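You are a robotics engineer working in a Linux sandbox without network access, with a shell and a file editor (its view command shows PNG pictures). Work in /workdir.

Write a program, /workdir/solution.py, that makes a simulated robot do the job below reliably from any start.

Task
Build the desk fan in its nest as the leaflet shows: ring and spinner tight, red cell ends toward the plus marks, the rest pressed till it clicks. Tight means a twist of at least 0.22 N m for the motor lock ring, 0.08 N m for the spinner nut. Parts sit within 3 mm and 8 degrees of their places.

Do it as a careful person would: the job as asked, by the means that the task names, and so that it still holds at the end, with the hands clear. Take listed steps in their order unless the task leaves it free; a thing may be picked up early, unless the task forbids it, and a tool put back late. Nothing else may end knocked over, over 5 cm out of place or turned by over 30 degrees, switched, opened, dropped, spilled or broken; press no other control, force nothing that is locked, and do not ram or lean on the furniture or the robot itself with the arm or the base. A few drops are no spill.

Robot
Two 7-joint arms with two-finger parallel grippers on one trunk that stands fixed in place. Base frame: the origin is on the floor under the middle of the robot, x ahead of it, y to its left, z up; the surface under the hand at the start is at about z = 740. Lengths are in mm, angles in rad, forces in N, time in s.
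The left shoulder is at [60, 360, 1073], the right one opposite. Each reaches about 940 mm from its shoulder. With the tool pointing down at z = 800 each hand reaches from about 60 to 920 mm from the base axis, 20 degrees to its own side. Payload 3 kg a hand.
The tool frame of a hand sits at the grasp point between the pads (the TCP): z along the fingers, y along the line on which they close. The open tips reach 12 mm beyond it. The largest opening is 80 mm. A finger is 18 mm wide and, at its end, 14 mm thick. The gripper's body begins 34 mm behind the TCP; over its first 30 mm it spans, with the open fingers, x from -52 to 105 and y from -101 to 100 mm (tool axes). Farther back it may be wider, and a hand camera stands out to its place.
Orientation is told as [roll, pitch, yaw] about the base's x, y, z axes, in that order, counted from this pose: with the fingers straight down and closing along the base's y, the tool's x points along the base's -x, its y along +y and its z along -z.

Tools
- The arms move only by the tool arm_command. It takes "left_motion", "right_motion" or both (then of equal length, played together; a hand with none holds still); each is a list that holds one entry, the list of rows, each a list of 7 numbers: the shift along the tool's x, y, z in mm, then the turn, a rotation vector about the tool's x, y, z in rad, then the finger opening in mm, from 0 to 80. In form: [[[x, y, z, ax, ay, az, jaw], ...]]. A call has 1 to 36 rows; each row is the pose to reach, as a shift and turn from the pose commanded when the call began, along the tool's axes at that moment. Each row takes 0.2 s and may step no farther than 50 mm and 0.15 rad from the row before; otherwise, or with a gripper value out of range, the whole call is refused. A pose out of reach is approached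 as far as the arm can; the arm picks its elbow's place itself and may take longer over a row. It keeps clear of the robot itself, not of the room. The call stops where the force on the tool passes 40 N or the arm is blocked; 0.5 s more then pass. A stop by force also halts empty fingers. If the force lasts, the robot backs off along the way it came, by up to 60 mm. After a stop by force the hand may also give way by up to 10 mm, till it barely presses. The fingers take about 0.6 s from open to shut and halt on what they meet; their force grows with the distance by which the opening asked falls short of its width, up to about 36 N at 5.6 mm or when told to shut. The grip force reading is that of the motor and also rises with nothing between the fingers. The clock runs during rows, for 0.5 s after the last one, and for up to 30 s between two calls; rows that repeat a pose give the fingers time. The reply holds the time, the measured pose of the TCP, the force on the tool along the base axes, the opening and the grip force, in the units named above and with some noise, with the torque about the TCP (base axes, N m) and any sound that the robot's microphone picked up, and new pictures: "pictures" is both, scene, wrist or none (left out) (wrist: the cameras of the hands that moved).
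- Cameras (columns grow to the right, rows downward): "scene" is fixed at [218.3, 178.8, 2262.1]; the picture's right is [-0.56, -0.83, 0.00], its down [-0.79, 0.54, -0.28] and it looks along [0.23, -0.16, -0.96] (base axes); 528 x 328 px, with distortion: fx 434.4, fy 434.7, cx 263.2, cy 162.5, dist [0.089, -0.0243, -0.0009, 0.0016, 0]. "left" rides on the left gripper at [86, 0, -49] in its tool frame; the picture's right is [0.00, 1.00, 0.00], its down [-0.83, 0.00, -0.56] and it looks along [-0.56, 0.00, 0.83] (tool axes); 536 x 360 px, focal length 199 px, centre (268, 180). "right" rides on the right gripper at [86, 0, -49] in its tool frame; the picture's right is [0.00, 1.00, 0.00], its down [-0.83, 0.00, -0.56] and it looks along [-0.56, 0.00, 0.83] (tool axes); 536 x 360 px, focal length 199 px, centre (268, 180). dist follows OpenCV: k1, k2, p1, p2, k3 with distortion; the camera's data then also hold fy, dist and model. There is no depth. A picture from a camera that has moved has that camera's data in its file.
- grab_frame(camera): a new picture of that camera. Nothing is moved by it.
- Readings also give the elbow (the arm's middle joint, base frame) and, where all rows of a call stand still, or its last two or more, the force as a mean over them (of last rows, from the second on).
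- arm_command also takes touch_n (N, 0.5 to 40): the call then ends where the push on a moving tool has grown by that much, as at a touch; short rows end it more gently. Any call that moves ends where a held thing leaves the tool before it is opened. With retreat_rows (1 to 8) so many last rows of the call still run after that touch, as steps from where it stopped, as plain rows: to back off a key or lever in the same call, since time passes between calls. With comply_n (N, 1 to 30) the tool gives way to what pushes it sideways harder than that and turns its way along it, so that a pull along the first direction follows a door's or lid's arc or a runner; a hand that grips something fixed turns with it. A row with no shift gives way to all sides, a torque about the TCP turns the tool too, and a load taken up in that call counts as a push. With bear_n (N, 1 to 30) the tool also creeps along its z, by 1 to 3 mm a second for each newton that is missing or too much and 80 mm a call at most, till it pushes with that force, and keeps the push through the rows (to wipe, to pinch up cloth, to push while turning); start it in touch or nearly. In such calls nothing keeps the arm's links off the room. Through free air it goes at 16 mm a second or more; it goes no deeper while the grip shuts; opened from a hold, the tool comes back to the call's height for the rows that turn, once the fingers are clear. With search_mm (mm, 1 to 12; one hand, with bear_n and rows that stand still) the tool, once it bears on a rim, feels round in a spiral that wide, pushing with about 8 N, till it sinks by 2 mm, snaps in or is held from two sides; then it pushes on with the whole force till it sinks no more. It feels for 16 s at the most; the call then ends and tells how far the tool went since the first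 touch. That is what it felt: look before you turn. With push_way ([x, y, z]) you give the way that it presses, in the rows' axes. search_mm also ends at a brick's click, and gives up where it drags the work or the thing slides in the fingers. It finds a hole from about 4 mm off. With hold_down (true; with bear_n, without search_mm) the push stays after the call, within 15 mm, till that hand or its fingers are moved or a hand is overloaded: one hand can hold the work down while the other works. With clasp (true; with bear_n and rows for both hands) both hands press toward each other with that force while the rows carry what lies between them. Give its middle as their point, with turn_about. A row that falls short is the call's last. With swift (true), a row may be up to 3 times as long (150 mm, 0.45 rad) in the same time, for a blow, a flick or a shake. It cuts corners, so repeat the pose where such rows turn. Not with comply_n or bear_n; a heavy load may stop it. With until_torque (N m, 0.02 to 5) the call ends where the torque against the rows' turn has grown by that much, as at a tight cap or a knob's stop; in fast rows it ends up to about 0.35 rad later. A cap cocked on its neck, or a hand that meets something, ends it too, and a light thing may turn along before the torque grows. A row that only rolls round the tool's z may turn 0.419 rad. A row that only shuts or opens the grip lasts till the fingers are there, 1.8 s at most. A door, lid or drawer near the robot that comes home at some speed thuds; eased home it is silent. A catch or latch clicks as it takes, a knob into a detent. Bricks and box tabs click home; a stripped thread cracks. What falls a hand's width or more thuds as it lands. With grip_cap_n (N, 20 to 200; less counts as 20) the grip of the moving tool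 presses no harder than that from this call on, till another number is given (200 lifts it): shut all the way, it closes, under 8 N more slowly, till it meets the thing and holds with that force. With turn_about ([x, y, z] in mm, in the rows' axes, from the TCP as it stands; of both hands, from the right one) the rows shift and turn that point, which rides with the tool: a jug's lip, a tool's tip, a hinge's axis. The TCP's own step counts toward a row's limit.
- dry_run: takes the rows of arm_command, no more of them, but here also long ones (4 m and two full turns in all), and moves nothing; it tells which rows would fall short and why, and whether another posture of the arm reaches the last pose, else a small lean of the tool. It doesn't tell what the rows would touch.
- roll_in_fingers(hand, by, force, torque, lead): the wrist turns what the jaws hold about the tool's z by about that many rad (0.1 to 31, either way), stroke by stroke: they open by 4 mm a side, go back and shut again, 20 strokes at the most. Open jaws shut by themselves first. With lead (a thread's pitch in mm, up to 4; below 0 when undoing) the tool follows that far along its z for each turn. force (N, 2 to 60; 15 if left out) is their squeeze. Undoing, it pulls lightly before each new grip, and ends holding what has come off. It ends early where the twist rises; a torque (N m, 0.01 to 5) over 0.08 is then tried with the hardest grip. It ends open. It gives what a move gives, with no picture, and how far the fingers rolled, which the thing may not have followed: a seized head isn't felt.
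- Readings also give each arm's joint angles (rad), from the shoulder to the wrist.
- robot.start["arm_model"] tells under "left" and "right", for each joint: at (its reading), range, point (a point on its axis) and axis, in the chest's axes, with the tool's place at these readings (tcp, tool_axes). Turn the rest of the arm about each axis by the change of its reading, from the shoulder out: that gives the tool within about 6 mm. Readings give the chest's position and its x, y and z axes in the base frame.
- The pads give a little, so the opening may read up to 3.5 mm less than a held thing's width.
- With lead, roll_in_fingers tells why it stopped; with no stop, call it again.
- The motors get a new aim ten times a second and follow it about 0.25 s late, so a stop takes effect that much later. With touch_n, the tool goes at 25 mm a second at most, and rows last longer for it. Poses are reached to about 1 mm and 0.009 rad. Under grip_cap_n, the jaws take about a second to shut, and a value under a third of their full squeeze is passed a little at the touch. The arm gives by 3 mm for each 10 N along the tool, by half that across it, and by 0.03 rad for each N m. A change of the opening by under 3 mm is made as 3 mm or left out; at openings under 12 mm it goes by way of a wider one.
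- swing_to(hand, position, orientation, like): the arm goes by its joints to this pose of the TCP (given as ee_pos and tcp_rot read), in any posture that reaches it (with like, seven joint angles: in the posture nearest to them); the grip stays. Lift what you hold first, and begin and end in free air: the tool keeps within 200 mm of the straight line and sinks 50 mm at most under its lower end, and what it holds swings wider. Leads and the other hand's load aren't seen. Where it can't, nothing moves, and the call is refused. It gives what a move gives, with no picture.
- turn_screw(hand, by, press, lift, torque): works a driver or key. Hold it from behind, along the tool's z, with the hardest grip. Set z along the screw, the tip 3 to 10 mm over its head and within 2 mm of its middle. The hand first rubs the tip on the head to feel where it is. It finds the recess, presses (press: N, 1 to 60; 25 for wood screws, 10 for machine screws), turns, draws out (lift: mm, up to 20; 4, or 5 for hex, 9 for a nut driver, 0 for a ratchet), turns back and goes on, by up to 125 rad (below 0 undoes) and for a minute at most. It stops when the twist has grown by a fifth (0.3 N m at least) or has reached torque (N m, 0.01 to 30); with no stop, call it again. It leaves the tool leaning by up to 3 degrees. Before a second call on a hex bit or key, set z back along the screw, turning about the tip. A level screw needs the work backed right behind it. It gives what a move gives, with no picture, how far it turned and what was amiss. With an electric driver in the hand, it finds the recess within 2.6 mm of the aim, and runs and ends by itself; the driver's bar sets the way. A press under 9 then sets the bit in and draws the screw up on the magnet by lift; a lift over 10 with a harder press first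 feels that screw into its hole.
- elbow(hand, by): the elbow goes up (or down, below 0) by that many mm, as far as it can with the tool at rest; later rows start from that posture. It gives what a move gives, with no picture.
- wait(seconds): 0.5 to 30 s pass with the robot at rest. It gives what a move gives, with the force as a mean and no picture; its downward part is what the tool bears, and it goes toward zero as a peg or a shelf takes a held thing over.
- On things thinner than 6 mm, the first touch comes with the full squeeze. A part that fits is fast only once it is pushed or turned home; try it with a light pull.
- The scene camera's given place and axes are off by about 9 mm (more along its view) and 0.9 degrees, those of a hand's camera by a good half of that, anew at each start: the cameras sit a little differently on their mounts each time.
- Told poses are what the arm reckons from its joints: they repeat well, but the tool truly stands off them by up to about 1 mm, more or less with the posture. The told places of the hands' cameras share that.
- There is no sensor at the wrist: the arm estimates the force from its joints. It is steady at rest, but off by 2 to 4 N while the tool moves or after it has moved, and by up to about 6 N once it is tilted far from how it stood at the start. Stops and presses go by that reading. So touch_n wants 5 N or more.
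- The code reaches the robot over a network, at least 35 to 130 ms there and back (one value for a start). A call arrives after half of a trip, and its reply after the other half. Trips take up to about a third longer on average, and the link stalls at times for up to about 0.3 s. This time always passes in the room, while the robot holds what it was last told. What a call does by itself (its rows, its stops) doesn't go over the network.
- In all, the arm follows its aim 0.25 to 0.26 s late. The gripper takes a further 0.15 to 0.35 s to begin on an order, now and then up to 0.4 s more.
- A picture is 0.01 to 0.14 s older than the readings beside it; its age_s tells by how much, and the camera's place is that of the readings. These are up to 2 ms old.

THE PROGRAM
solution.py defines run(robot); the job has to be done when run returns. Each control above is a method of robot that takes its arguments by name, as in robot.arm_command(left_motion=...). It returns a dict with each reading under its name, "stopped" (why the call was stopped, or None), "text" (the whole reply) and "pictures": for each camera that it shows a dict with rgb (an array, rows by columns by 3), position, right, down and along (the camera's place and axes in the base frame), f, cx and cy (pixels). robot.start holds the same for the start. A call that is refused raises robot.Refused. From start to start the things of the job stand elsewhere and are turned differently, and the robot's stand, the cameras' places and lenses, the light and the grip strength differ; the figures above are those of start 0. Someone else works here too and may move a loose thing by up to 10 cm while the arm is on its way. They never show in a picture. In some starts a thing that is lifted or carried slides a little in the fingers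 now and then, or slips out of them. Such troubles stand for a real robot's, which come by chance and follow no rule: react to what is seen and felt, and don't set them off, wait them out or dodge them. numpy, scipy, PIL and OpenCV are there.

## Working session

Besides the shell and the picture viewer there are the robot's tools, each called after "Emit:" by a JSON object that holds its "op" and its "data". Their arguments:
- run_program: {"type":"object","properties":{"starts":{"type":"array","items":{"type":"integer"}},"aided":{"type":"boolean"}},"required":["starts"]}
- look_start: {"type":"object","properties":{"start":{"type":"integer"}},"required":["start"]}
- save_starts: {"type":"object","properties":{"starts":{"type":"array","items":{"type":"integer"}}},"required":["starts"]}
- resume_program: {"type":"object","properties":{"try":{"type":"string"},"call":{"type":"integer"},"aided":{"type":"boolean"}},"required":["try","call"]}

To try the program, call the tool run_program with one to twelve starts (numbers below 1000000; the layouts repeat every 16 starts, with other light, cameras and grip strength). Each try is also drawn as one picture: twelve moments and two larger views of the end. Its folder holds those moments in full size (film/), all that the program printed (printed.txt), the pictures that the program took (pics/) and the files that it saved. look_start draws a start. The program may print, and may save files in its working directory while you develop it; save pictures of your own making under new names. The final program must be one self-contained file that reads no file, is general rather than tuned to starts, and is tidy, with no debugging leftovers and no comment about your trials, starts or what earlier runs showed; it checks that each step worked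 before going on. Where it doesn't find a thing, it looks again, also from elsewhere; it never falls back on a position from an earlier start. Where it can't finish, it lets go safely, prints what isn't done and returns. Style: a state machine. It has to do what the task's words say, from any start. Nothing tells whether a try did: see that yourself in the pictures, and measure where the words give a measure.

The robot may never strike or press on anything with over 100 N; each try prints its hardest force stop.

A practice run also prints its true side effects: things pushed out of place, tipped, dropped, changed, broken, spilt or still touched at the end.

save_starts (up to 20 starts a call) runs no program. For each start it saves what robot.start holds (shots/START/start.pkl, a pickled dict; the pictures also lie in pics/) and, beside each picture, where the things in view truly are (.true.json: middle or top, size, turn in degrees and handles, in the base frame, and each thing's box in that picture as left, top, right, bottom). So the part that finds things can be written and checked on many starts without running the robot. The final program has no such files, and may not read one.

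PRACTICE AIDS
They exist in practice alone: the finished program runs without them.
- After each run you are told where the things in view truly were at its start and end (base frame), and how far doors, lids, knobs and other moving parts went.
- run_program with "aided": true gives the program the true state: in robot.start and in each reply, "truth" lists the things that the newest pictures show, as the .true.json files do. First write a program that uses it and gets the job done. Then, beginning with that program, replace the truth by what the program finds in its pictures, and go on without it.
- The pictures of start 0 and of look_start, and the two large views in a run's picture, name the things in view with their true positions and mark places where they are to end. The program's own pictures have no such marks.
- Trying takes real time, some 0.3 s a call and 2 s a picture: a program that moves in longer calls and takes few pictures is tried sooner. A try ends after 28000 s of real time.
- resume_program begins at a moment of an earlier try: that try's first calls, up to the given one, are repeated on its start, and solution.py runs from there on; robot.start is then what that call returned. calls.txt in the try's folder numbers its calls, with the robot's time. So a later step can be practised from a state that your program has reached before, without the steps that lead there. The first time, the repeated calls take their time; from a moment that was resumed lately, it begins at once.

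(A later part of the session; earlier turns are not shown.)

View /workdir/tmp/a.png

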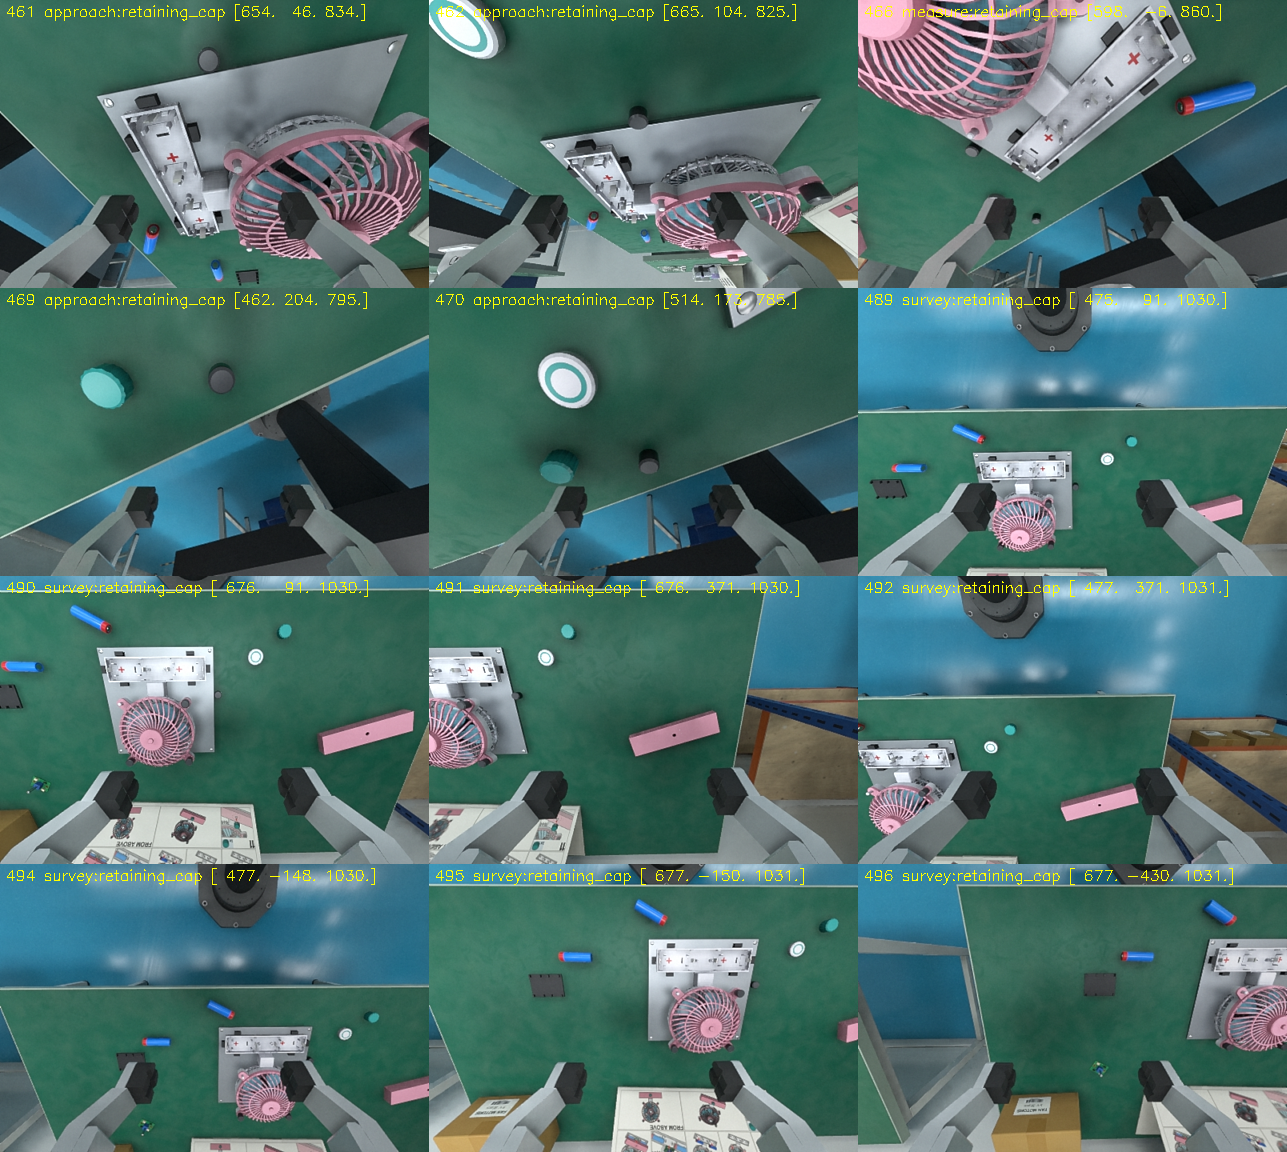

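```bash
cd /workdir && cat src/p8s_stray.py; sed -n '/def look_round/,/def locate/p;/def inspect/,/def measure/p;/def likely_parts/,/# Handling/p' src/p9_job.py
```

```text
# ---------------------------------------------------------------------------------------------
# A part that has fallen on the nest or the fan
# ---------------------------------------------------------------------------------------------

OVER_NEST = np.moveaxis(np.mgrid[-220:140:4.0, -180:180:4.0, 6:110:4.0], 0, -1)
ON_GREY = {(DARK, BLACK): (SOOT,), (PALE, DARK): (WHITE,)}      # the ranges that set grey parts off from the nest


def silhouette(view, kind, pose):
    """The pixels that a part's first patch covers."""
    corners = view.project(pose.point(kind.looks[0].corners))
    hull = cv2.convexHull(np.int32(16 * np.clip(corners, -2000, 2000)))
    return cv2.fillConvexPoly(np.zeros_like(view.open), hull, 1, shift=4)


def best_cover(gains, kind, spot):
    """The part, at any height and tilt over about this spot, whose silhouettes gain the most."""
    def pose_of(values):
        rot = Rotation.from_rotvec([*values[3:5], 0]).as_matrix() @ spin(values[5])
        return Pose(spot + values[:3] - rot @ kind.looks[0].corners.mean(axis=0), rot)

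    def loss(values):
        pose = pose_of(values)
        covered = sum(cv2.sumElems(cv2.copyTo(gain, silhouette(view, kind, pose)))[0] for view, gain in gains.items())
        return -covered * (1 - 2 / kind.radius * values[3:5] @ values[3:5])

    reach = 4 + 0.7 * kind.radius
    bounds = [(-reach, reach), (-reach, reach), (-reach, 1.5 * reach), (-0.8, 0.8), (-0.8, 0.8), (0, kind.symmetry)]
    best = differential_evolution(loss, bounds, popsize=6, maxiter=80, tol=0.002, seed=0, polish=False)
    return Part(kind, pose_of(best.x), -best.fun)


def find_stray(views, kinds, fan, terrain, known):
    """The part that lies on the nest or the fan, at whatever height and tilt, and is none of those known; or None."""
    key = kinds[0].looks[0]
    colours = ON_GREY.get(key.colours, key.colours)
    airy = kinds[0] in (PROPELLER, GUARD, BOARD)
    gains = {view: (view.mask(colours) - (0.2 if airy else 0.4)) * view.open for view in views}
    for view, part in product(views, known):
        if set(part.kind.looks[0].colours) & set(key.colours):
            gains[view] *= 1 - cv2.dilate(silhouette(view, part.kind, part.pose), None, iterations=2)
    # The fan may hide it in some views, so the worst third do not vote.
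    space = fan.point(OVER_NEST)
    votes = [sample(gain - 0.3 * (1 - view.open), view.project(space)) for view, gain in gains.items()]
    votes = np.sort(votes, axis=0)[len(views) // 3:].sum(axis=0)
    size = np.ptp(key.corners[:, :2], axis=0).min() / 16
    votes = ndimage.gaussian_filter(votes, size) - ndimage.gaussian_filter(np.maximum(votes, 0), 3 * size)
    floor = (terrain.tops * (terrain.gaps(space[:, :, 0].reshape(-1, 3)) == 0)).max(axis=1)
    votes *= OVER_NEST[..., 2] > floor.reshape(*space.shape[:2], 1)
    peaks = (votes == ndimage.maximum_filter(votes, (7, 7, 15))) & (votes > 0)
    found = []
    for spot in space[peaks][np.argsort(-votes[peaks])[:8]]:
        clear = [view for view in views if terrain.clearance(np.linspace(spot, view.camera.pos, 40)[4:]) > 0]
        clear = clear if len(clear) > 2 else views
        part = max((best_cover({view: gains[view] for view in clear}, kind, spot) for kind in kinds),
                   key=lambda part: part.evidence)
        seen = replace(part.kind, looks=(replace(part.kind.looks[0], colours=colours), *part.kind.looks[1:]))
        pose = align(clear, seen, part.pose, np.eye(3), np.eye(3))
        if terrain.clearance(pose.point(seen.looks[0].corners.mean(axis=0, keepdims=True))) > 0:
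            found.append(Part(part.kind, pose, likeness(clear, seen, pose)[0]))
    return max((part for part in found if part.evidence > 0.3), key=lambda part: part.evidence, default=None)


    def look_round(self, spot, height, pitch=0.0):
        arm = self.use(min(self.arms, key=lambda arm: abs(apart(arm.shoulder, spot) - 520)))
        return [view for turn, ahead in ROUND_LOOKS
                for view in self.look(arm, at_height(spot, TABLE), arm.easy_yaw(spot) + turn, pitch, ahead, height)]

    def hover_height(self, part):
        top = part.pose.pos[2] - TABLE + part.kind.tall + part.droop
        return max(top + 32, self.terrain().highest(part.pose.pos, part.pose.pos, 60) + 25)

    def locate(self):
    def inspect(self):
        kinds = [kind for kind in KINDS if kind.name == self.upset]
        for part in self.likely_parts():
            found = best_match(self.look_round(part.pose.pos, self.hover_height(part)), kinds, part.pose.pos)
            if found:
                part.kind, part.pose, part.evidence = found.kind, found.pose, found.evidence
        return State.CHOOSE

    def search(self):
        """A part that is found there is seen from ever closer, and then taken back to the table."""
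        self.astray = False
        name = self.step.kind.name
        kinds = [kind for kind in KINDS if kind.name == name and kind.fallen < 2]
        loose = [part for part in self.parts if part.kind.name != name or self.lies_free(part)]
        known = loose + [Part(step.kind, place_of(step, self.fan)) for step in self.done]
        terrain = Terrain(self.clutter, self.fan, self.done, loose, hollow=True)
        spot, height, views = self.fan.point([-45, 0, 0]), 175, []
        for index in range(4):
            views += self.look_round(spot, height, 0.0 if index else 0.4)
            part = find_stray(views, kinds, self.fan, terrain, known)
            if part is None:
                break
            if index and apart(part.pose.pos, spot) < 25 and part.evidence > 0.42:
                plan = relay_plan(self.arms, part, self.step, self.fans, terrain, self.table)
                if plan is None:
                    print(f"{name}: it lies on the nest, where no hand can take it")
                    break
                self.plan, self.parts = plan, [*loose, part]
                hover = plan.tool.raised(part.kind.tall - plan.grip.tip + 25, part.pose.up)
                self.use(plan.arm).travel(hover, plan.jaw, terrain)
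                return State.PICK
            spot = part.pose.pos    # it may yet prove to lie on top of anything near there
            height = max(self.hover_height(part), terrain.highest(spot, spot, 125) + 40)
        return State.CHOOSE

    def measure(self):
    def likely_parts(self):
        """The things within reach that look like the step's part, the likeliest first."""
        parts = [part for part in self.parts if part.kind.name == self.step.kind.name
                 and any(apart(part.pose.pos, arm.shoulder) < REACH for arm in self.arms)]
        return sorted(parts, key=lambda part: (self.doubtful(part), -part.evidence))

    def doubtful(self, part):
        return any(apart(part.pose.pos, spot) < 8 for spot in self.doubted)

    def lies_free(self, part):
        """Whether a part is known to lie on the table, and not partly on the nest."""
        nest = Terrain(Clutter(), self.fan, self.done, [])
        return nest.gaps(part.pose.point(part.kind.looks[0].corners)).all() and not self.doubtful(part)

    def choose(self):
        step = self.step
        self.choices += 1
        if self.choices > MOST_CHOICES:
            raise Setback("no grip leads to its place")
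        parts = self.likely_parts()
        wanted = sum(other.kind is step.kind for other in STEPS[len(self.done):])
        if self.astray and sum(map(self.lies_free, parts)) < wanted:
            return State.SEARCH
        if not parts:
            raise Setback("it is nowhere to be seen")
        place = self.fan.point([*step.place, 0])
        for part in sorted(parts[:wanted], key=lambda part: apart(part.pose.pos, place)):
            self.plan = best_plan(self.arms, part, step, self.fans, self.terrain(without=part), self.table)
            if self.plan:
                arm = self.use(self.plan.arm)
                return State.MEASURE if self.plan.final and arm is not self.measurer else State.APPROACH
        raise Setback("no hand can take it")

    # Handling
```

```bash
cd /workdir && ls src dev tmp | head -150 && wc -l src/* && cat src/p8s_stray.py
```

```text
dev:
base0.py
build.sh
build_aided.sh
collect.py
ed.py
force.py
mech.py
mont.py
off.py
stub.py
sum.py
tip.py
tip_do.py
tip_look.py
tr.sh
trace.py
vis0.py
vl.py

src:
p1_head.py
p1k_kit.py
p1s_steps.py
p2_arm.py
p3_map.py
p4_plan.py
p6_view.py
p7_find.py
p8_table.py
p8s_stray.py
p9_job.py

tmp:
a.png
b.png
base_c.txt
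cal.py
cal9L.npy
clean_034.py
close.pkl
close2.pkl
col.pkl
dd.py
dropdata.py
dropinj.py
dropinj2.py
e.py
e1.py
e2.py
e3.py
e4.py
exp1.py
exp_settle.py
fall.pkl
hand.py
inj.py
lay.py
lay_0.pkl
lay_1.pkl
lay_10.pkl
lay_11.pkl
lay_12.pkl
lay_13.pkl
lay_14.pkl
lay_15.pkl
lay_2.pkl
lay_3.pkl
lay_4.pkl
lay_5.pkl
lay_6.pkl
lay_7.pkl
lay_8.pkl
lay_9.pkl
left.png
m_left.png
m_right.png
m_scene.png
mkclose.py
mkres.py
mkstray.py
o.py
o1.txt
o2.py
o2.txt
o3.py
o4.py
p5.py
p8s_v1.txt
par.sh
plantest.py
res.py
res_c.py
right.png
scene.png
showdrop.py
stray.pkl
t_c.py
t_c2.py
t_cal.py
t_cand.py
t_cap.py
t_col.py
t_col2.py
t_cov.py
t_cv2.py
t_cv3.py
t_delta.py
t_drop.py
t_ev.py
t_fall.py
t_fall2.py
t_fall3.py
t_fit.py
t_ft.py
t_g.py
t_g2.py
t_g3.py
t_g4.py
t_i.py
t_i2.py
t_lab.py
t_lay.py
t_m.py
t_map.py
t_p.py
t_p7.py
t_plan.py
t_prop.py
t_prop2.py
t_q.py
t_ref.py
t_s.py
t_sh.py
t_slide.py
t_slide2.py
t_st3.py
t_stray.py
t_stray2.py
t_stress.py
t_sv.py
t_thr.py
t_top.py
t_white.py
v.py
v2.py
v2_c.txt
   94 src/p1_head.py
  170 src/p1k_kit.py
   45 src/p1s_steps.py
  203 src/p2_arm.py
   21 src/p3_map.py
  289 src/p4_plan.py
  185 src/p6_view.py
  184 src/p7_find.py
   53 src/p8_table.py
   63 src/p8s_stray.py
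  486 src/p9_job.py
 1793 total
# ---------------------------------------------------------------------------------------------
# A part that has fallen on the nest or the fan
# ---------------------------------------------------------------------------------------------

OVER_NEST = np.moveaxis(np.mgrid[-220:140:4.0, -180:180:4.0, 6:110:4.0], 0, -1)
ON_GREY = {(DARK, BLACK): (SOOT,), (PALE, DARK): (WHITE,)}      # the ranges that set grey parts off from the nest


def silhouette(view, kind, pose):
    """The pixels that a part's first patch covers."""
    corners = view.project(pose.point(kind.looks[0].corners))
    hull = cv2.convexHull(np.int32(16 * np.clip(corners, -2000, 2000)))
    return cv2.fillConvexPoly(np.zeros_like(view.open), hull, 1, shift=4)


def best_cover(gains, kind, spot):
    """The part, at any height and tilt over about this spot, whose silhouettes gain the most."""
    def pose_of(values):
        rot = Rotation.from_rotvec([*values[3:5], 0]).as_matrix() @ spin(values[5])
        return Pose(spot + values[:3] - rot @ kind.looks[0].corners.mean(axis=0), rot)

    def loss(values):
        pose = pose_of(values)
        covered = sum(cv2.sumElems(cv2.copyTo(gain, silhouette(view, kind, pose)))[0] for view, gain in gains.items())
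        return -covered * (1 - 2 / kind.radius * values[3:5] @ values[3:5])

    reach = 4 + 0.7 * kind.radius
    bounds = [(-reach, reach), (-reach, reach), (-reach, 1.5 * reach), (-0.8, 0.8), (-0.8, 0.8), (0, kind.symmetry)]
    best = differential_evolution(loss, bounds, popsize=6, maxiter=80, tol=0.002, seed=0, polish=False)
    return Part(kind, pose_of(best.x), -best.fun)


def find_stray(views, kinds, fan, terrain, known):
    """The part that lies on the nest or the fan, at whatever height and tilt, and is none of those known; or None."""
    key = kinds[0].looks[0]
    colours = ON_GREY.get(key.colours, key.colours)
    airy = kinds[0] in (PROPELLER, GUARD, BOARD)
    gains = {view: (view.mask(colours) - (0.2 if airy else 0.4)) * view.open for view in views}
    for view, part in product(views, known):
        if set(part.kind.looks[0].colours) & set(key.colours):
            gains[view] *= 1 - cv2.dilate(silhouette(view, part.kind, part.pose), None, iterations=2)
    # The fan may hide it in some views, so the worst third do not vote.
    space = fan.point(OVER_NEST)
    votes = [sample(gain - 0.3 * (1 - view.open), view.project(space)) for view, gain in gains.items()]
    votes = np.sort(votes, axis=0)[len(views) // 3:].sum(axis=0)
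    size = np.ptp(key.corners[:, :2], axis=0).min() / 16
    votes = ndimage.gaussian_filter(votes, size) - ndimage.gaussian_filter(np.maximum(votes, 0), 3 * size)
    floor = (terrain.tops * (terrain.gaps(space[:, :, 0].reshape(-1, 3)) == 0)).max(axis=1)
    votes *= OVER_NEST[..., 2] > floor.reshape(*space.shape[:2], 1)
    peaks = (votes == ndimage.maximum_filter(votes, (7, 7, 15))) & (votes > 0)
    found = []
    for spot in space[peaks][np.argsort(-votes[peaks])[:8]]:
        clear = [view for view in views if terrain.clearance(np.linspace(spot, view.camera.pos, 40)[4:]) > 0]
        clear = clear if len(clear) > 2 else views
        part = max((best_cover({view: gains[view] for view in clear}, kind, spot) for kind in kinds),
                   key=lambda part: part.evidence)
        seen = replace(part.kind, looks=(replace(part.kind.looks[0], colours=colours), *part.kind.looks[1:]))
        pose = align(clear, seen, part.pose, np.eye(3), np.eye(3))
        if terrain.clearance(pose.point(seen.looks[0].corners.mean(axis=0, keepdims=True))) > 0:
            found.append(Part(part.kind, pose, likeness(clear, seen, pose)[0]))
    return max((part for part in found if part.evidence > 0.3), key=lambda part: part.evidence, default=None)
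```

```bash
cd /workdir && cat src/p9_job.py
```

```text
# ---------------------------------------------------------------------------------------------
# The job
# ---------------------------------------------------------------------------------------------

class State(Enum):
    LOCATE = auto()         # find the fan's body
    CALIBRATE = auto()      # find how each hand's camera sits, from the body's marks
    SURVEY = auto()         # map the table
    INSPECT = auto()        # see from all sides whether a part has fallen over
    CHOOSE = auto()         # plan the next part's grip
    SEARCH = auto()         # seek a missing part on the nest and the fan
    MEASURE = auto()        # see where the body now stands in its nest
    APPROACH = auto()       # see the part from close by
    PICK = auto()
    CARRY = auto()
    SET_DOWN = auto()       # put it on the table, for another grip
    INSERT = auto()
    SCREW = auto()
    PRESS = auto()          # press it home and feel that it is there
    SIGHT = auto()          # see that the guard's lugs are on their posts
    TAKE_OUT = auto()       # bring a part that has stuck back to the table
    RECOVER = auto()
    FINISH = auto()


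OVERVIEW = 290.0            # the hand passes over the leaflet at this height
REACH = 860.0               # from a shoulder, on the table
MOST_SETBACKS = 6           # in one step
MOST_CHOICES = 25
CALIBRATION_LOOKS = (       # wrist turn, pitch, distance beyond the foot's middle, height
    (0.0, 0.0, 70, 150), (0.0, 0.0, -20, 75), (1.1, 0.0, 20, 110), (2.2, 0.0, -10, 75), (2.2, 0.0, 60, 140),
    (-1.1, 0.0, 20, 110), (-2.2, 0.0, 60, 140), (-2.2, 0.0, -10, 75))
ROUND_LOOKS = ((-2.3, 0), (-1.15, 0), (0.0, 0), (0.0, 70), (1.15, 0), (2.3, 0))     # wrist turn, distance beyond
PROBES = (np.zeros(3), *(reach * heading(2 * PI * (index + reach) / count)
                         for reach, count in ((1.2, 6), (2.3, 10)) for index in range(count)))


class Job:
    def __init__(self, robot):
        self.link = Link(robot)
        self.arms = [Arm(self.link, side) for side in ("left", "right")]
        self.fans = {}          # the body's pose, as each arm reckons it
        self.calibrated = False
        self.parts, self.clutter, self.table = [], Clutter(), None
        self.done = []
        self.plan = None
        self.hold = None        # the held part's pose in the tool's frame
        self.resume = None      # the state that goes on with a part that was left in its place
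        self.high = 0.0         # how far over its seat that part was last felt
        self.measurer = None    # the arm that has seen the body since it was last touched
        self.upset = None       # the name of the part that may have fallen over
        self.astray = False     # whether that part may lie on the nest
        self.doubted = []       # places where a close look did not bear out the survey
        self.surveys = self.setbacks = self.choices = 0

    @property
    def step(self):
        return STEPS[len(self.done)]

    @property
    def fan(self):
        return self.fans[self.arms[0]]

    def run(self):
        state = State.LOCATE
        while state is not State.FINISH:
            try:
                state = getattr(self, state.name.lower())()
            except Setback as setback:
                print(f"{self.step.kind.name}: {setback}")
                self.setbacks += 1
                if self.plan:
                    self.plan.arm.failures += 1
                state = State.RECOVER if self.setbacks <= MOST_SETBACKS + 2 else State.FINISH
        self.finish()

    # Looking

    def use(self, arm):
        for other in self.arms:
            if other is not arm:
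                other.park()
        if arm.twisted:
            arm.withdraw()
        return arm

    def terrain(self, without=None, hollow=False):
        return Terrain(self.clutter, self.fan, self.done, [part for part in self.parts if part is not without], hollow)

    def look(self, arm, target, yaw, pitch, ahead, height):
        """A picture, if one can be had, with the TCP `height` over the target and up to `ahead` beyond it."""
        terrain = self.terrain()
        for beyond in np.arange(ahead, -120, -10):
            tool = tool_at(target + beyond * heading(yaw) + height * UP, yaw, pitch)
            if arm.strain(tool) + terrain.crowding(tool, 80) < 4:
                arm.travel(tool, 80, terrain, look=True)
                return [View(arm)]
        return []

    def look_round(self, spot, height, pitch=0.0):
        arm = self.use(min(self.arms, key=lambda arm: abs(apart(arm.shoulder, spot) - 520)))
        return [view for turn, ahead in ROUND_LOOKS
                for view in self.look(arm, at_height(spot, TABLE), arm.easy_yaw(spot) + turn, pitch, ahead, height)]

    def hover_height(self, part):
        top = part.pose.pos[2] - TABLE + part.kind.tall + part.droop
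        return max(top + 32, self.terrain().highest(part.pose.pos, part.pose.pos, 60) + 25)

    def locate(self):
        for arm, (x, y) in product(self.arms, ((540, 80), (640, 240), (450, -60))):
            self.use(arm).move(tool_at([x, y * arm.sign, TABLE + OVERVIEW], 0.0, 0.3), jaw=80, look=True)
            fan = find_fan(View(arm))
            if fan:
                self.fans = dict.fromkeys(self.arms, fan)
                return State.CALIBRATE
        raise Setback("the fan's body is nowhere to be seen")

    def calibrate(self):
        for arm in self.arms:
            self.use(arm)
            fan, views = self.fan, []
            foot = fan.point([FOOT, 0, 0])
            for turn, *stance in CALIBRATION_LOOKS:
                views += self.look(arm, foot, arm.easy_yaw(foot) + turn, *stance)
            views += self.look(arm, fan.pos, fan.yaw, 0.45, 30, 120)
            for marks, within in ((PLUS_MARKS, 20), (MARKS, 4), (MARKS, 2)):
                fan = measure_marks(views, fan, marks, within, calibrate=True)
                if fan is None:
                    raise Setback(f"the {arm.side} camera does not show the body's marks")
            self.fans[arm], arm.white = fan, white_of(views, fan)
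        self.calibrated = True
        return State.SURVEY

    def survey(self):
        shift = 60 * min(self.surveys, 1) * heading(2.4 * self.surveys)
        self.surveys += 1
        views = []
        for arm in sorted(self.arms, key=lambda arm: arm.parked):
            self.use(arm).rise(TABLE + OVERVIEW - 70)
            for x, y in ((-200, 120), (0, 120), (0, 400), (-200, 400)):
                views += self.look(arm, self.fan.pos + shift + [x, y * arm.sign, 0], 0.0, 0.3, 0, OVERVIEW)
        names = {step.kind.name for step in STEPS[len(self.done):]} | {HOLDER.name}
        kinds = [kind for kind in KINDS if kind.name in names and (not kind.fallen or kind.name == self.upset)]
        self.parts, self.clutter, self.table = map_table(views, self.fan, self.done, kinds)
        return State.INSPECT if any(kind.fallen for kind in kinds) else State.CHOOSE

    def inspect(self):
        kinds = [kind for kind in KINDS if kind.name == self.upset]
        for part in self.likely_parts():
            found = best_match(self.look_round(part.pose.pos, self.hover_height(part)), kinds, part.pose.pos)
            if found:
                part.kind, part.pose, part.evidence = found.kind, found.pose, found.evidence
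        return State.CHOOSE

    def search(self):
        """A part that is found there is seen from ever closer, and then taken back to the table."""
        self.astray = False
        name = self.step.kind.name
        kinds = [kind for kind in KINDS if kind.name == name and kind.fallen < 2]
        loose = [part for part in self.parts if part.kind.name != name or self.lies_free(part)]
        known = loose + [Part(step.kind, place_of(step, self.fan)) for step in self.done]
        terrain = Terrain(self.clutter, self.fan, self.done, loose, hollow=True)
        spot, height, views = self.fan.point([-45, 0, 0]), 175, []
        for index in range(4):
            views += self.look_round(spot, height, 0.0 if index else 0.4)
            part = find_stray(views, kinds, self.fan, terrain, known)
            if part is None:
                break
            if index and apart(part.pose.pos, spot) < 25 and part.evidence > 0.42:
                plan = relay_plan(self.arms, part, self.step, self.fans, terrain, self.table)
                if plan is None:
                    print(f"{name}: it lies on the nest, where no hand can take it")
                    break
                self.plan, self.parts = plan, [*loose, part]
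                hover = plan.tool.raised(part.kind.tall - plan.grip.tip + 25, part.pose.up)
                self.use(plan.arm).travel(hover, plan.jaw, terrain)
                return State.PICK
            spot = part.pose.pos    # it may yet prove to lie on top of anything near there
            height = max(self.hover_height(part), terrain.highest(spot, spot, 125) + 40)
        return State.CHOOSE

    def measure(self):
        """The body has some play in its nest, so it is seen afresh, at first from the yaw of the step."""
        plan = self.plan
        arm, fan = plan.arm, self.fans[plan.arm]
        filled = [step.place[1] for step in self.done if step.kind is CELL]
        marks = [mark for mark in PLUS_MARKS + MINUS_MARKS if all(abs(mark.point[1] - y) > 33 for y in filled)]
        spot = fan.point([FOOT, np.mean([mark.point[1] for mark in marks] or self.done[-1].place[1]), 0])
        others = [(arm.easy_yaw(spot) + turn, 12) for turn in (0.0, 1.2, -1.2)]
        for yaw, within in [(tool_yaw(plan.moved_to(plan.goal)), 3), *others]:
            if marks:
                seen = measure_marks(self.look(arm, spot, yaw, 0.0, 20, 120), fan, marks, within)
            else:
                seen = measure_by_part(self.look(arm, spot, yaw, 0.0, 65, 85), fan, self.done[-1])
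            if seen:
                break
        else:
            raise Setback("the fan's body is not where it was")
        shift = seen.then(fan.inverse())
        self.fans = {other: shift.then(pose) for other, pose in self.fans.items()}
        plan.goal, self.measurer = shift.then(plan.goal), arm
        return State.APPROACH

    def approach(self):
        plan = self.plan
        arm, part = plan.arm, plan.part
        was, kind = part.pose, part.kind
        height = self.hover_height(part)
        pitch = 0.0 if kind.fallen else tool_pitch(plan.tool)
        views = self.look(arm, was.pos, tool_yaw(plan.tool), pitch, 60, height + 10)
        arm.travel(plan.tool.raised(TABLE + height - plan.tool.pos[2]), 80, self.terrain(), look=True)
        found = best_match(views + [View(arm)], [kind], was.pos)
        if found is None:
            self.doubted.append(was.pos)
            raise Setback("it is not where it was seen")
        # Which way a fallen part points was better seen from all sides.
        turn = wrap(found.pose.yaw - was.yaw, PI if kind.fallen else kind.symmetry) if kind.symmetry else 0.0
        part.pose = Pose(found.pose.pos, spin(turn) @ was.rot)
        plan.tool = part.pose.then(was.inverse().then(plan.tool))
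        clear = self.terrain(without=part).crowding(plan.tool, plan.jaw) < np.inf
        return State.PICK if clear and abs(turn) < 0.2 else State.CHOOSE

    # Planning

    def likely_parts(self):
        """The things within reach that look like the step's part, the likeliest first."""
        parts = [part for part in self.parts if part.kind.name == self.step.kind.name
                 and any(apart(part.pose.pos, arm.shoulder) < REACH for arm in self.arms)]
        return sorted(parts, key=lambda part: (self.doubtful(part), -part.evidence))

    def doubtful(self, part):
        return any(apart(part.pose.pos, spot) < 8 for spot in self.doubted)

    def lies_free(self, part):
        """Whether a part is known to lie on the table, and not partly on the nest."""
        nest = Terrain(Clutter(), self.fan, self.done, [])
        return nest.gaps(part.pose.point(part.kind.looks[0].corners)).all() and not self.doubtful(part)

    def choose(self):
        step = self.step
        self.choices += 1
        if self.choices > MOST_CHOICES:
            raise Setback("no grip leads to its place")
        parts = self.likely_parts()
        wanted = sum(other.kind is step.kind for other in STEPS[len(self.done):])
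        if self.astray and sum(map(self.lies_free, parts)) < wanted:
            return State.SEARCH
        if not parts:
            raise Setback("it is nowhere to be seen")
        place = self.fan.point([*step.place, 0])
        for part in sorted(parts[:wanted], key=lambda part: apart(part.pose.pos, place)):
            self.plan = best_plan(self.arms, part, step, self.fans, self.terrain(without=part), self.table)
            if self.plan:
                arm = self.use(self.plan.arm)
                return State.MEASURE if self.plan.final and arm is not self.measurer else State.APPROACH
        raise Setback("no hand can take it")

    # Handling

    def descend(self, tool):
        """Brings the open fingers down round the part."""
        for above in (5, 0):
            if self.plan.arm.move(tool.raised(above, self.plan.part.pose.up), stride=5, touch=12):
                raise Setback("the fingers met something on their way down")

    def grasp(self):
        arm = self.plan.arm
        arm.grip(0)
        if abs(arm.opening + 1 - self.plan.grip.width) > 2.5:
            raise Setback(f"the fingers shut to {arm.opening:.0f} mm, not on the part")

    def pick(self):
        plan = self.plan
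        arm, part, grip = plan.arm, plan.part, plan.grip
        arm.move(plan.tool.raised(part.kind.tall - grip.tip + 6, part.pose.up), plan.jaw, stride=20)
        self.descend(plan.tool)
        self.grasp()
        # The pads have drawn the part to their middle, and squared it if it has flat sides.
        tool = part.pose.inverse().then(arm.pose)
        along = heading(tool_yaw(tool))
        turn = spin(0 if grip.flats is None else wrap(tool_yaw(tool) - grip.flats, PI))
        part.pose = part.pose.then(Pose(at_height(tool.pos - along * (along @ turn @ tool.pos), 0), turn))
        plan.tool, self.hold = arm.pose, arm.pose.inverse().then(part.pose)
        return State.CARRY

    def lower(self, height, **how):
        """Brings the held part this far over its goal."""
        return self.plan.arm.move(self.plan.goal.raised(height).then(self.hold.inverse()), **how)

    def height(self):
        """How far the held part is over its goal."""
        return self.plan.arm.pose.point(self.hold.pos)[2] - self.plan.goal.pos[2]

    def held_pose(self):
        """The held part's pose, as the latest picture shows it."""
        arm = self.plan.arm
        pose = swung(View(arm), self.plan.part.kind, arm.pose.then(self.hold))
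        if pose is None:
            raise Setback("it has slid in the fingers")
        return pose

    def carry(self):
        plan = self.plan
        arm, part = plan.arm, plan.part
        start = arm.pose.point(self.hold.pos)
        terrain = self.terrain(without=part)
        hand = arm.pose.point(HAND_BODY)[:, 2].min() - start[2]
        clear = max(terrain.highest(start, plan.goal.pos, part.kind.radius + 25) + 12 + part.droop,
                    terrain.highest(start, plan.goal.pos, 125) + 18 - hand, start[2] - TABLE + 15, 50)
        arm.lift(TABLE + clear - start[2], stride=20)
        self.lower(TABLE + clear - plan.goal.pos[2], stride=35)
        return State.INSERT if plan.final else State.SET_DOWN

    def let_go(self, wider):
        arm, self.hold = self.plan.arm, None
        arm.grip(self.plan.grip.width + wider)
        arm.lift(max(30, self.plan.part.kind.tall - self.plan.grip.tip + 10), stride=12)

    def set_down(self):
        self.lower(14, stride=15)
        self.lower(-1.5, stride=2.5, touch=6)
        self.let_go(min(16, self.plan.jaw - self.plan.grip.width))
        part, goal = self.plan.part, self.plan.goal
        upright = not part.kind.fallen and abs(part.pose.pos[2] - TABLE) < 0.1
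        part.pose = Pose(at_height(goal.pos, TABLE), spin(goal.yaw))
        return State.CHOOSE if upright else State.RECOVER

    def insert(self):
        """Lowers the part into its place; where it rests on the rim, it is lifted and tried a little aside."""
        plan, step = self.plan, self.step
        arm, place, rim = plan.arm, plan.goal, step.rim - step.seat
        self.link.clicks, self.measurer, self.resume = 0, None, State.PRESS
        plan.goal = Pose(place.pos - step.shy * self.fan.rot[:, 0], place.rot)
        self.lower(rim + 16, stride=15, look=step.swings)
        if step.swings:
            self.hold = arm.pose.inverse().then(self.held_pose())
        for offset in PROBES:
            plan.goal = Pose(place.pos + offset, place.rot)
            if self.lower(rim + 3, stride=4, touch=9):
                raise Setback("it meets something above its place")
            if not step.thread:
                self.lower(7 if step.kind is CELL else 0, stride=2.5, touch=7)
            arm.bear(min(step.push, 8), rows=10 if step.thread else 6, look=step.swings)
            if step.swings and self.held_pose().pos[2] - place.pos[2] > rim - 5:
                raise Setback("it has caught on something and swung in the fingers")
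            if self.height() > rim + 2.5:
                raise Setback("it meets something above its place")
            if step.thread:     # it may have caught by now, and lifting it would lift the body
                self.high = step.inside
                return State.SCREW
            if self.height() < step.inside + 1.2 and step.push > 8 and self.link.clicks <= 0:
                arm.bear(step.push, rows=8)
            if self.height() < step.inside or self.link.clicks > 0:
                home = self.height() < 1.5
                self.let_go(LET_GO)
                return self.accomplish() if home and self.link.clicks > 0 else State.PRESS
            self.lower(rim + 3, stride=5)
        raise Setback("it does not go into its place")

    def reach_round(self):
        """Brings the open fingers back to the part that was left in its place."""
        plan = self.plan
        tool = plan.moved_to(plan.goal).raised(self.high)
        plan.arm.travel(tool.raised(40), plan.grip.width + LET_GO, self.terrain(without=plan.part))
        self.descend(tool)

    def roll(self, by, **options):
        """Turns the part on its thread, and tells whether that ended before the whole angle."""
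        plan = self.plan
        arm, (lead, _, squeeze) = plan.arm, self.step.thread
        if self.hold is None:   # the hand creeps up or down over the strokes, so it is set level with the part again
            level = plan.moved_to(plan.goal).raised(self.high)
            arm.move(Pose(at_height(arm.pos, level.pos[2]), level.rot))
        self.hold, self.high = None, np.clip(self.high - lead * by / (2 * PI), 0, self.step.inside)
        stopped = arm.call("roll_in_fingers", hand=arm.side, by=by, force=squeeze, lead=lead if by > 0 else -lead,
                           **options)
        arm.jaw = 0 if stopped and by < 0 else plan.grip.width + 13
        if stopped and by > 0 and "twist" not in stopped:
            raise Setback(stopped)
        return bool(stopped)

    def screw(self):
        """The part counts as tight when the twist has been reached twice."""
        step, stops = self.step, 0
        if self.hold is None:
            self.reach_round()
        self.resume = State.SCREW
        for _ in range(10):
            stops += self.roll(3 * PI, torque=step.thread[1])
            if stops == 2:
                break
        self.plan.arm.lift(30, stride=12)
        return State.PRESS if stops == 2 else State.TAKE_OUT

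    def press(self):
        """The fingertips feel for the part's top, and press harder while it is too high or has not clicked."""
        plan, step = self.plan, self.step
        arm, fan = plan.arm, self.fans[plan.arm]
        terrain = self.terrain(without=plan.part)
        for side in (1, -1, 1):
            spot = fan.point([step.place[0], step.place[1] + side * step.beside, step.seat + step.kind.tall])
            tool = pressing_pose(arm, spot, (tool_yaw(arm.aim), fan.yaw), terrain)
            arm.travel(tool.raised(step.rim - step.seat + 8 if step.straddle else 22), step.straddle, terrain)
            arm.move(tool.raised(9), stride=7, touch=9)
            for force, rows in ((8, 10), (step.press, 8)):
                arm.bear(force, rows)
                high, clicked = arm.pos[2] - tool.pos[2], self.link.clicks > 0
                missing = high < (-2.2 if force <= 8 and not clicked else -3.6)
                home = not missing and high < 2.2 and (clicked or not step.click)
                if home or missing or high > step.inside + 1:
                    break
            arm.lift(30, stride=12)
            if home:
                return State.SIGHT if step.kind is GUARD else self.accomplish()
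            if missing:
                self.resume = None
                raise Setback("it is not in its place")
        if high >= 2.2 and not clicked:
            self.high = 3 if step.swings else high
            return State.TAKE_OUT
        print(f"{step.kind.name}: pressed, but", f"it stands {high:.0f} mm high" if clicked else "no click was heard")
        return self.accomplish()

    def sight(self):
        """The guard also sinks to its seat with its lugs beside the posts, which only a picture tells."""
        arm = self.plan.arm
        place, yaw = place_of(self.step, self.fans[arm]), tool_yaw(arm.aim)
        for turn in (0.0, 0.8, -0.8):
            seen = examine(self.look(arm, place.pos, yaw + turn, 0.0, 10, 85), GUARD, place.pos)
            if seen.evidence > 1:
                self.high = 0
                askew = abs(wrap(seen.pose.yaw - place.yaw, GUARD.symmetry)) > 0.06
                return State.TAKE_OUT if askew else self.accomplish()
        raise Setback("it is not to be seen in its place")

    def accomplish(self):
        self.parts.remove(self.plan.part)
        self.done.append(self.step)
        self.plan = self.resume = None
        self.setbacks = self.choices = 0
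        self.astray = False
        for arm in self.arms:
            arm.failures = 0
        return State.FINISH if len(self.done) == len(STEPS) else State.CHOOSE

    # Setbacks and the end

    def take_out(self):
        plan = self.plan
        self.reach_round()
        if self.step.thread and not any(self.roll(-3 * PI) for _ in range(8)):
            raise Setback("it does not come off its thread")
        self.grasp()
        self.hold = plan.tool.inverse().then(plan.part.pose)
        raise Setback("it does not sit right, and is taken out again")

    def recover(self):
        """What is still held goes back to where it was taken, and both arms go to free air."""
        plan = self.plan
        if self.hold is not None and plan.arm.opening > plan.grip.width - 4:
            plan.goal, plan.final, self.resume = plan.part.pose, False, None
            self.carry()
            self.set_down()
        self.hold, self.upset = None, self.step.kind.name
        self.astray = self.step.kind is not MOTOR       # the motor's grey does not stand out from the nest's
        for arm in self.arms:
            arm.withdraw()
        if self.setbacks > MOST_SETBACKS:
            return State.FINISH
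        return self.resume or (State.SURVEY if self.calibrated else State.LOCATE)

    def finish(self):
        for arm in self.arms:
            try:
                if self.hold is not None and arm is self.plan.arm:
                    arm.bear(5, rows=24)
                arm.withdraw()
                arm.park()
            except Setback as setback:
                print(setback)
        missing = [step.kind.name for step in STEPS[len(self.done):]]
        print("Not done: " + ", ".join(missing) if missing else "The fan is built.")


def run(robot):
    Job(robot).run()
```

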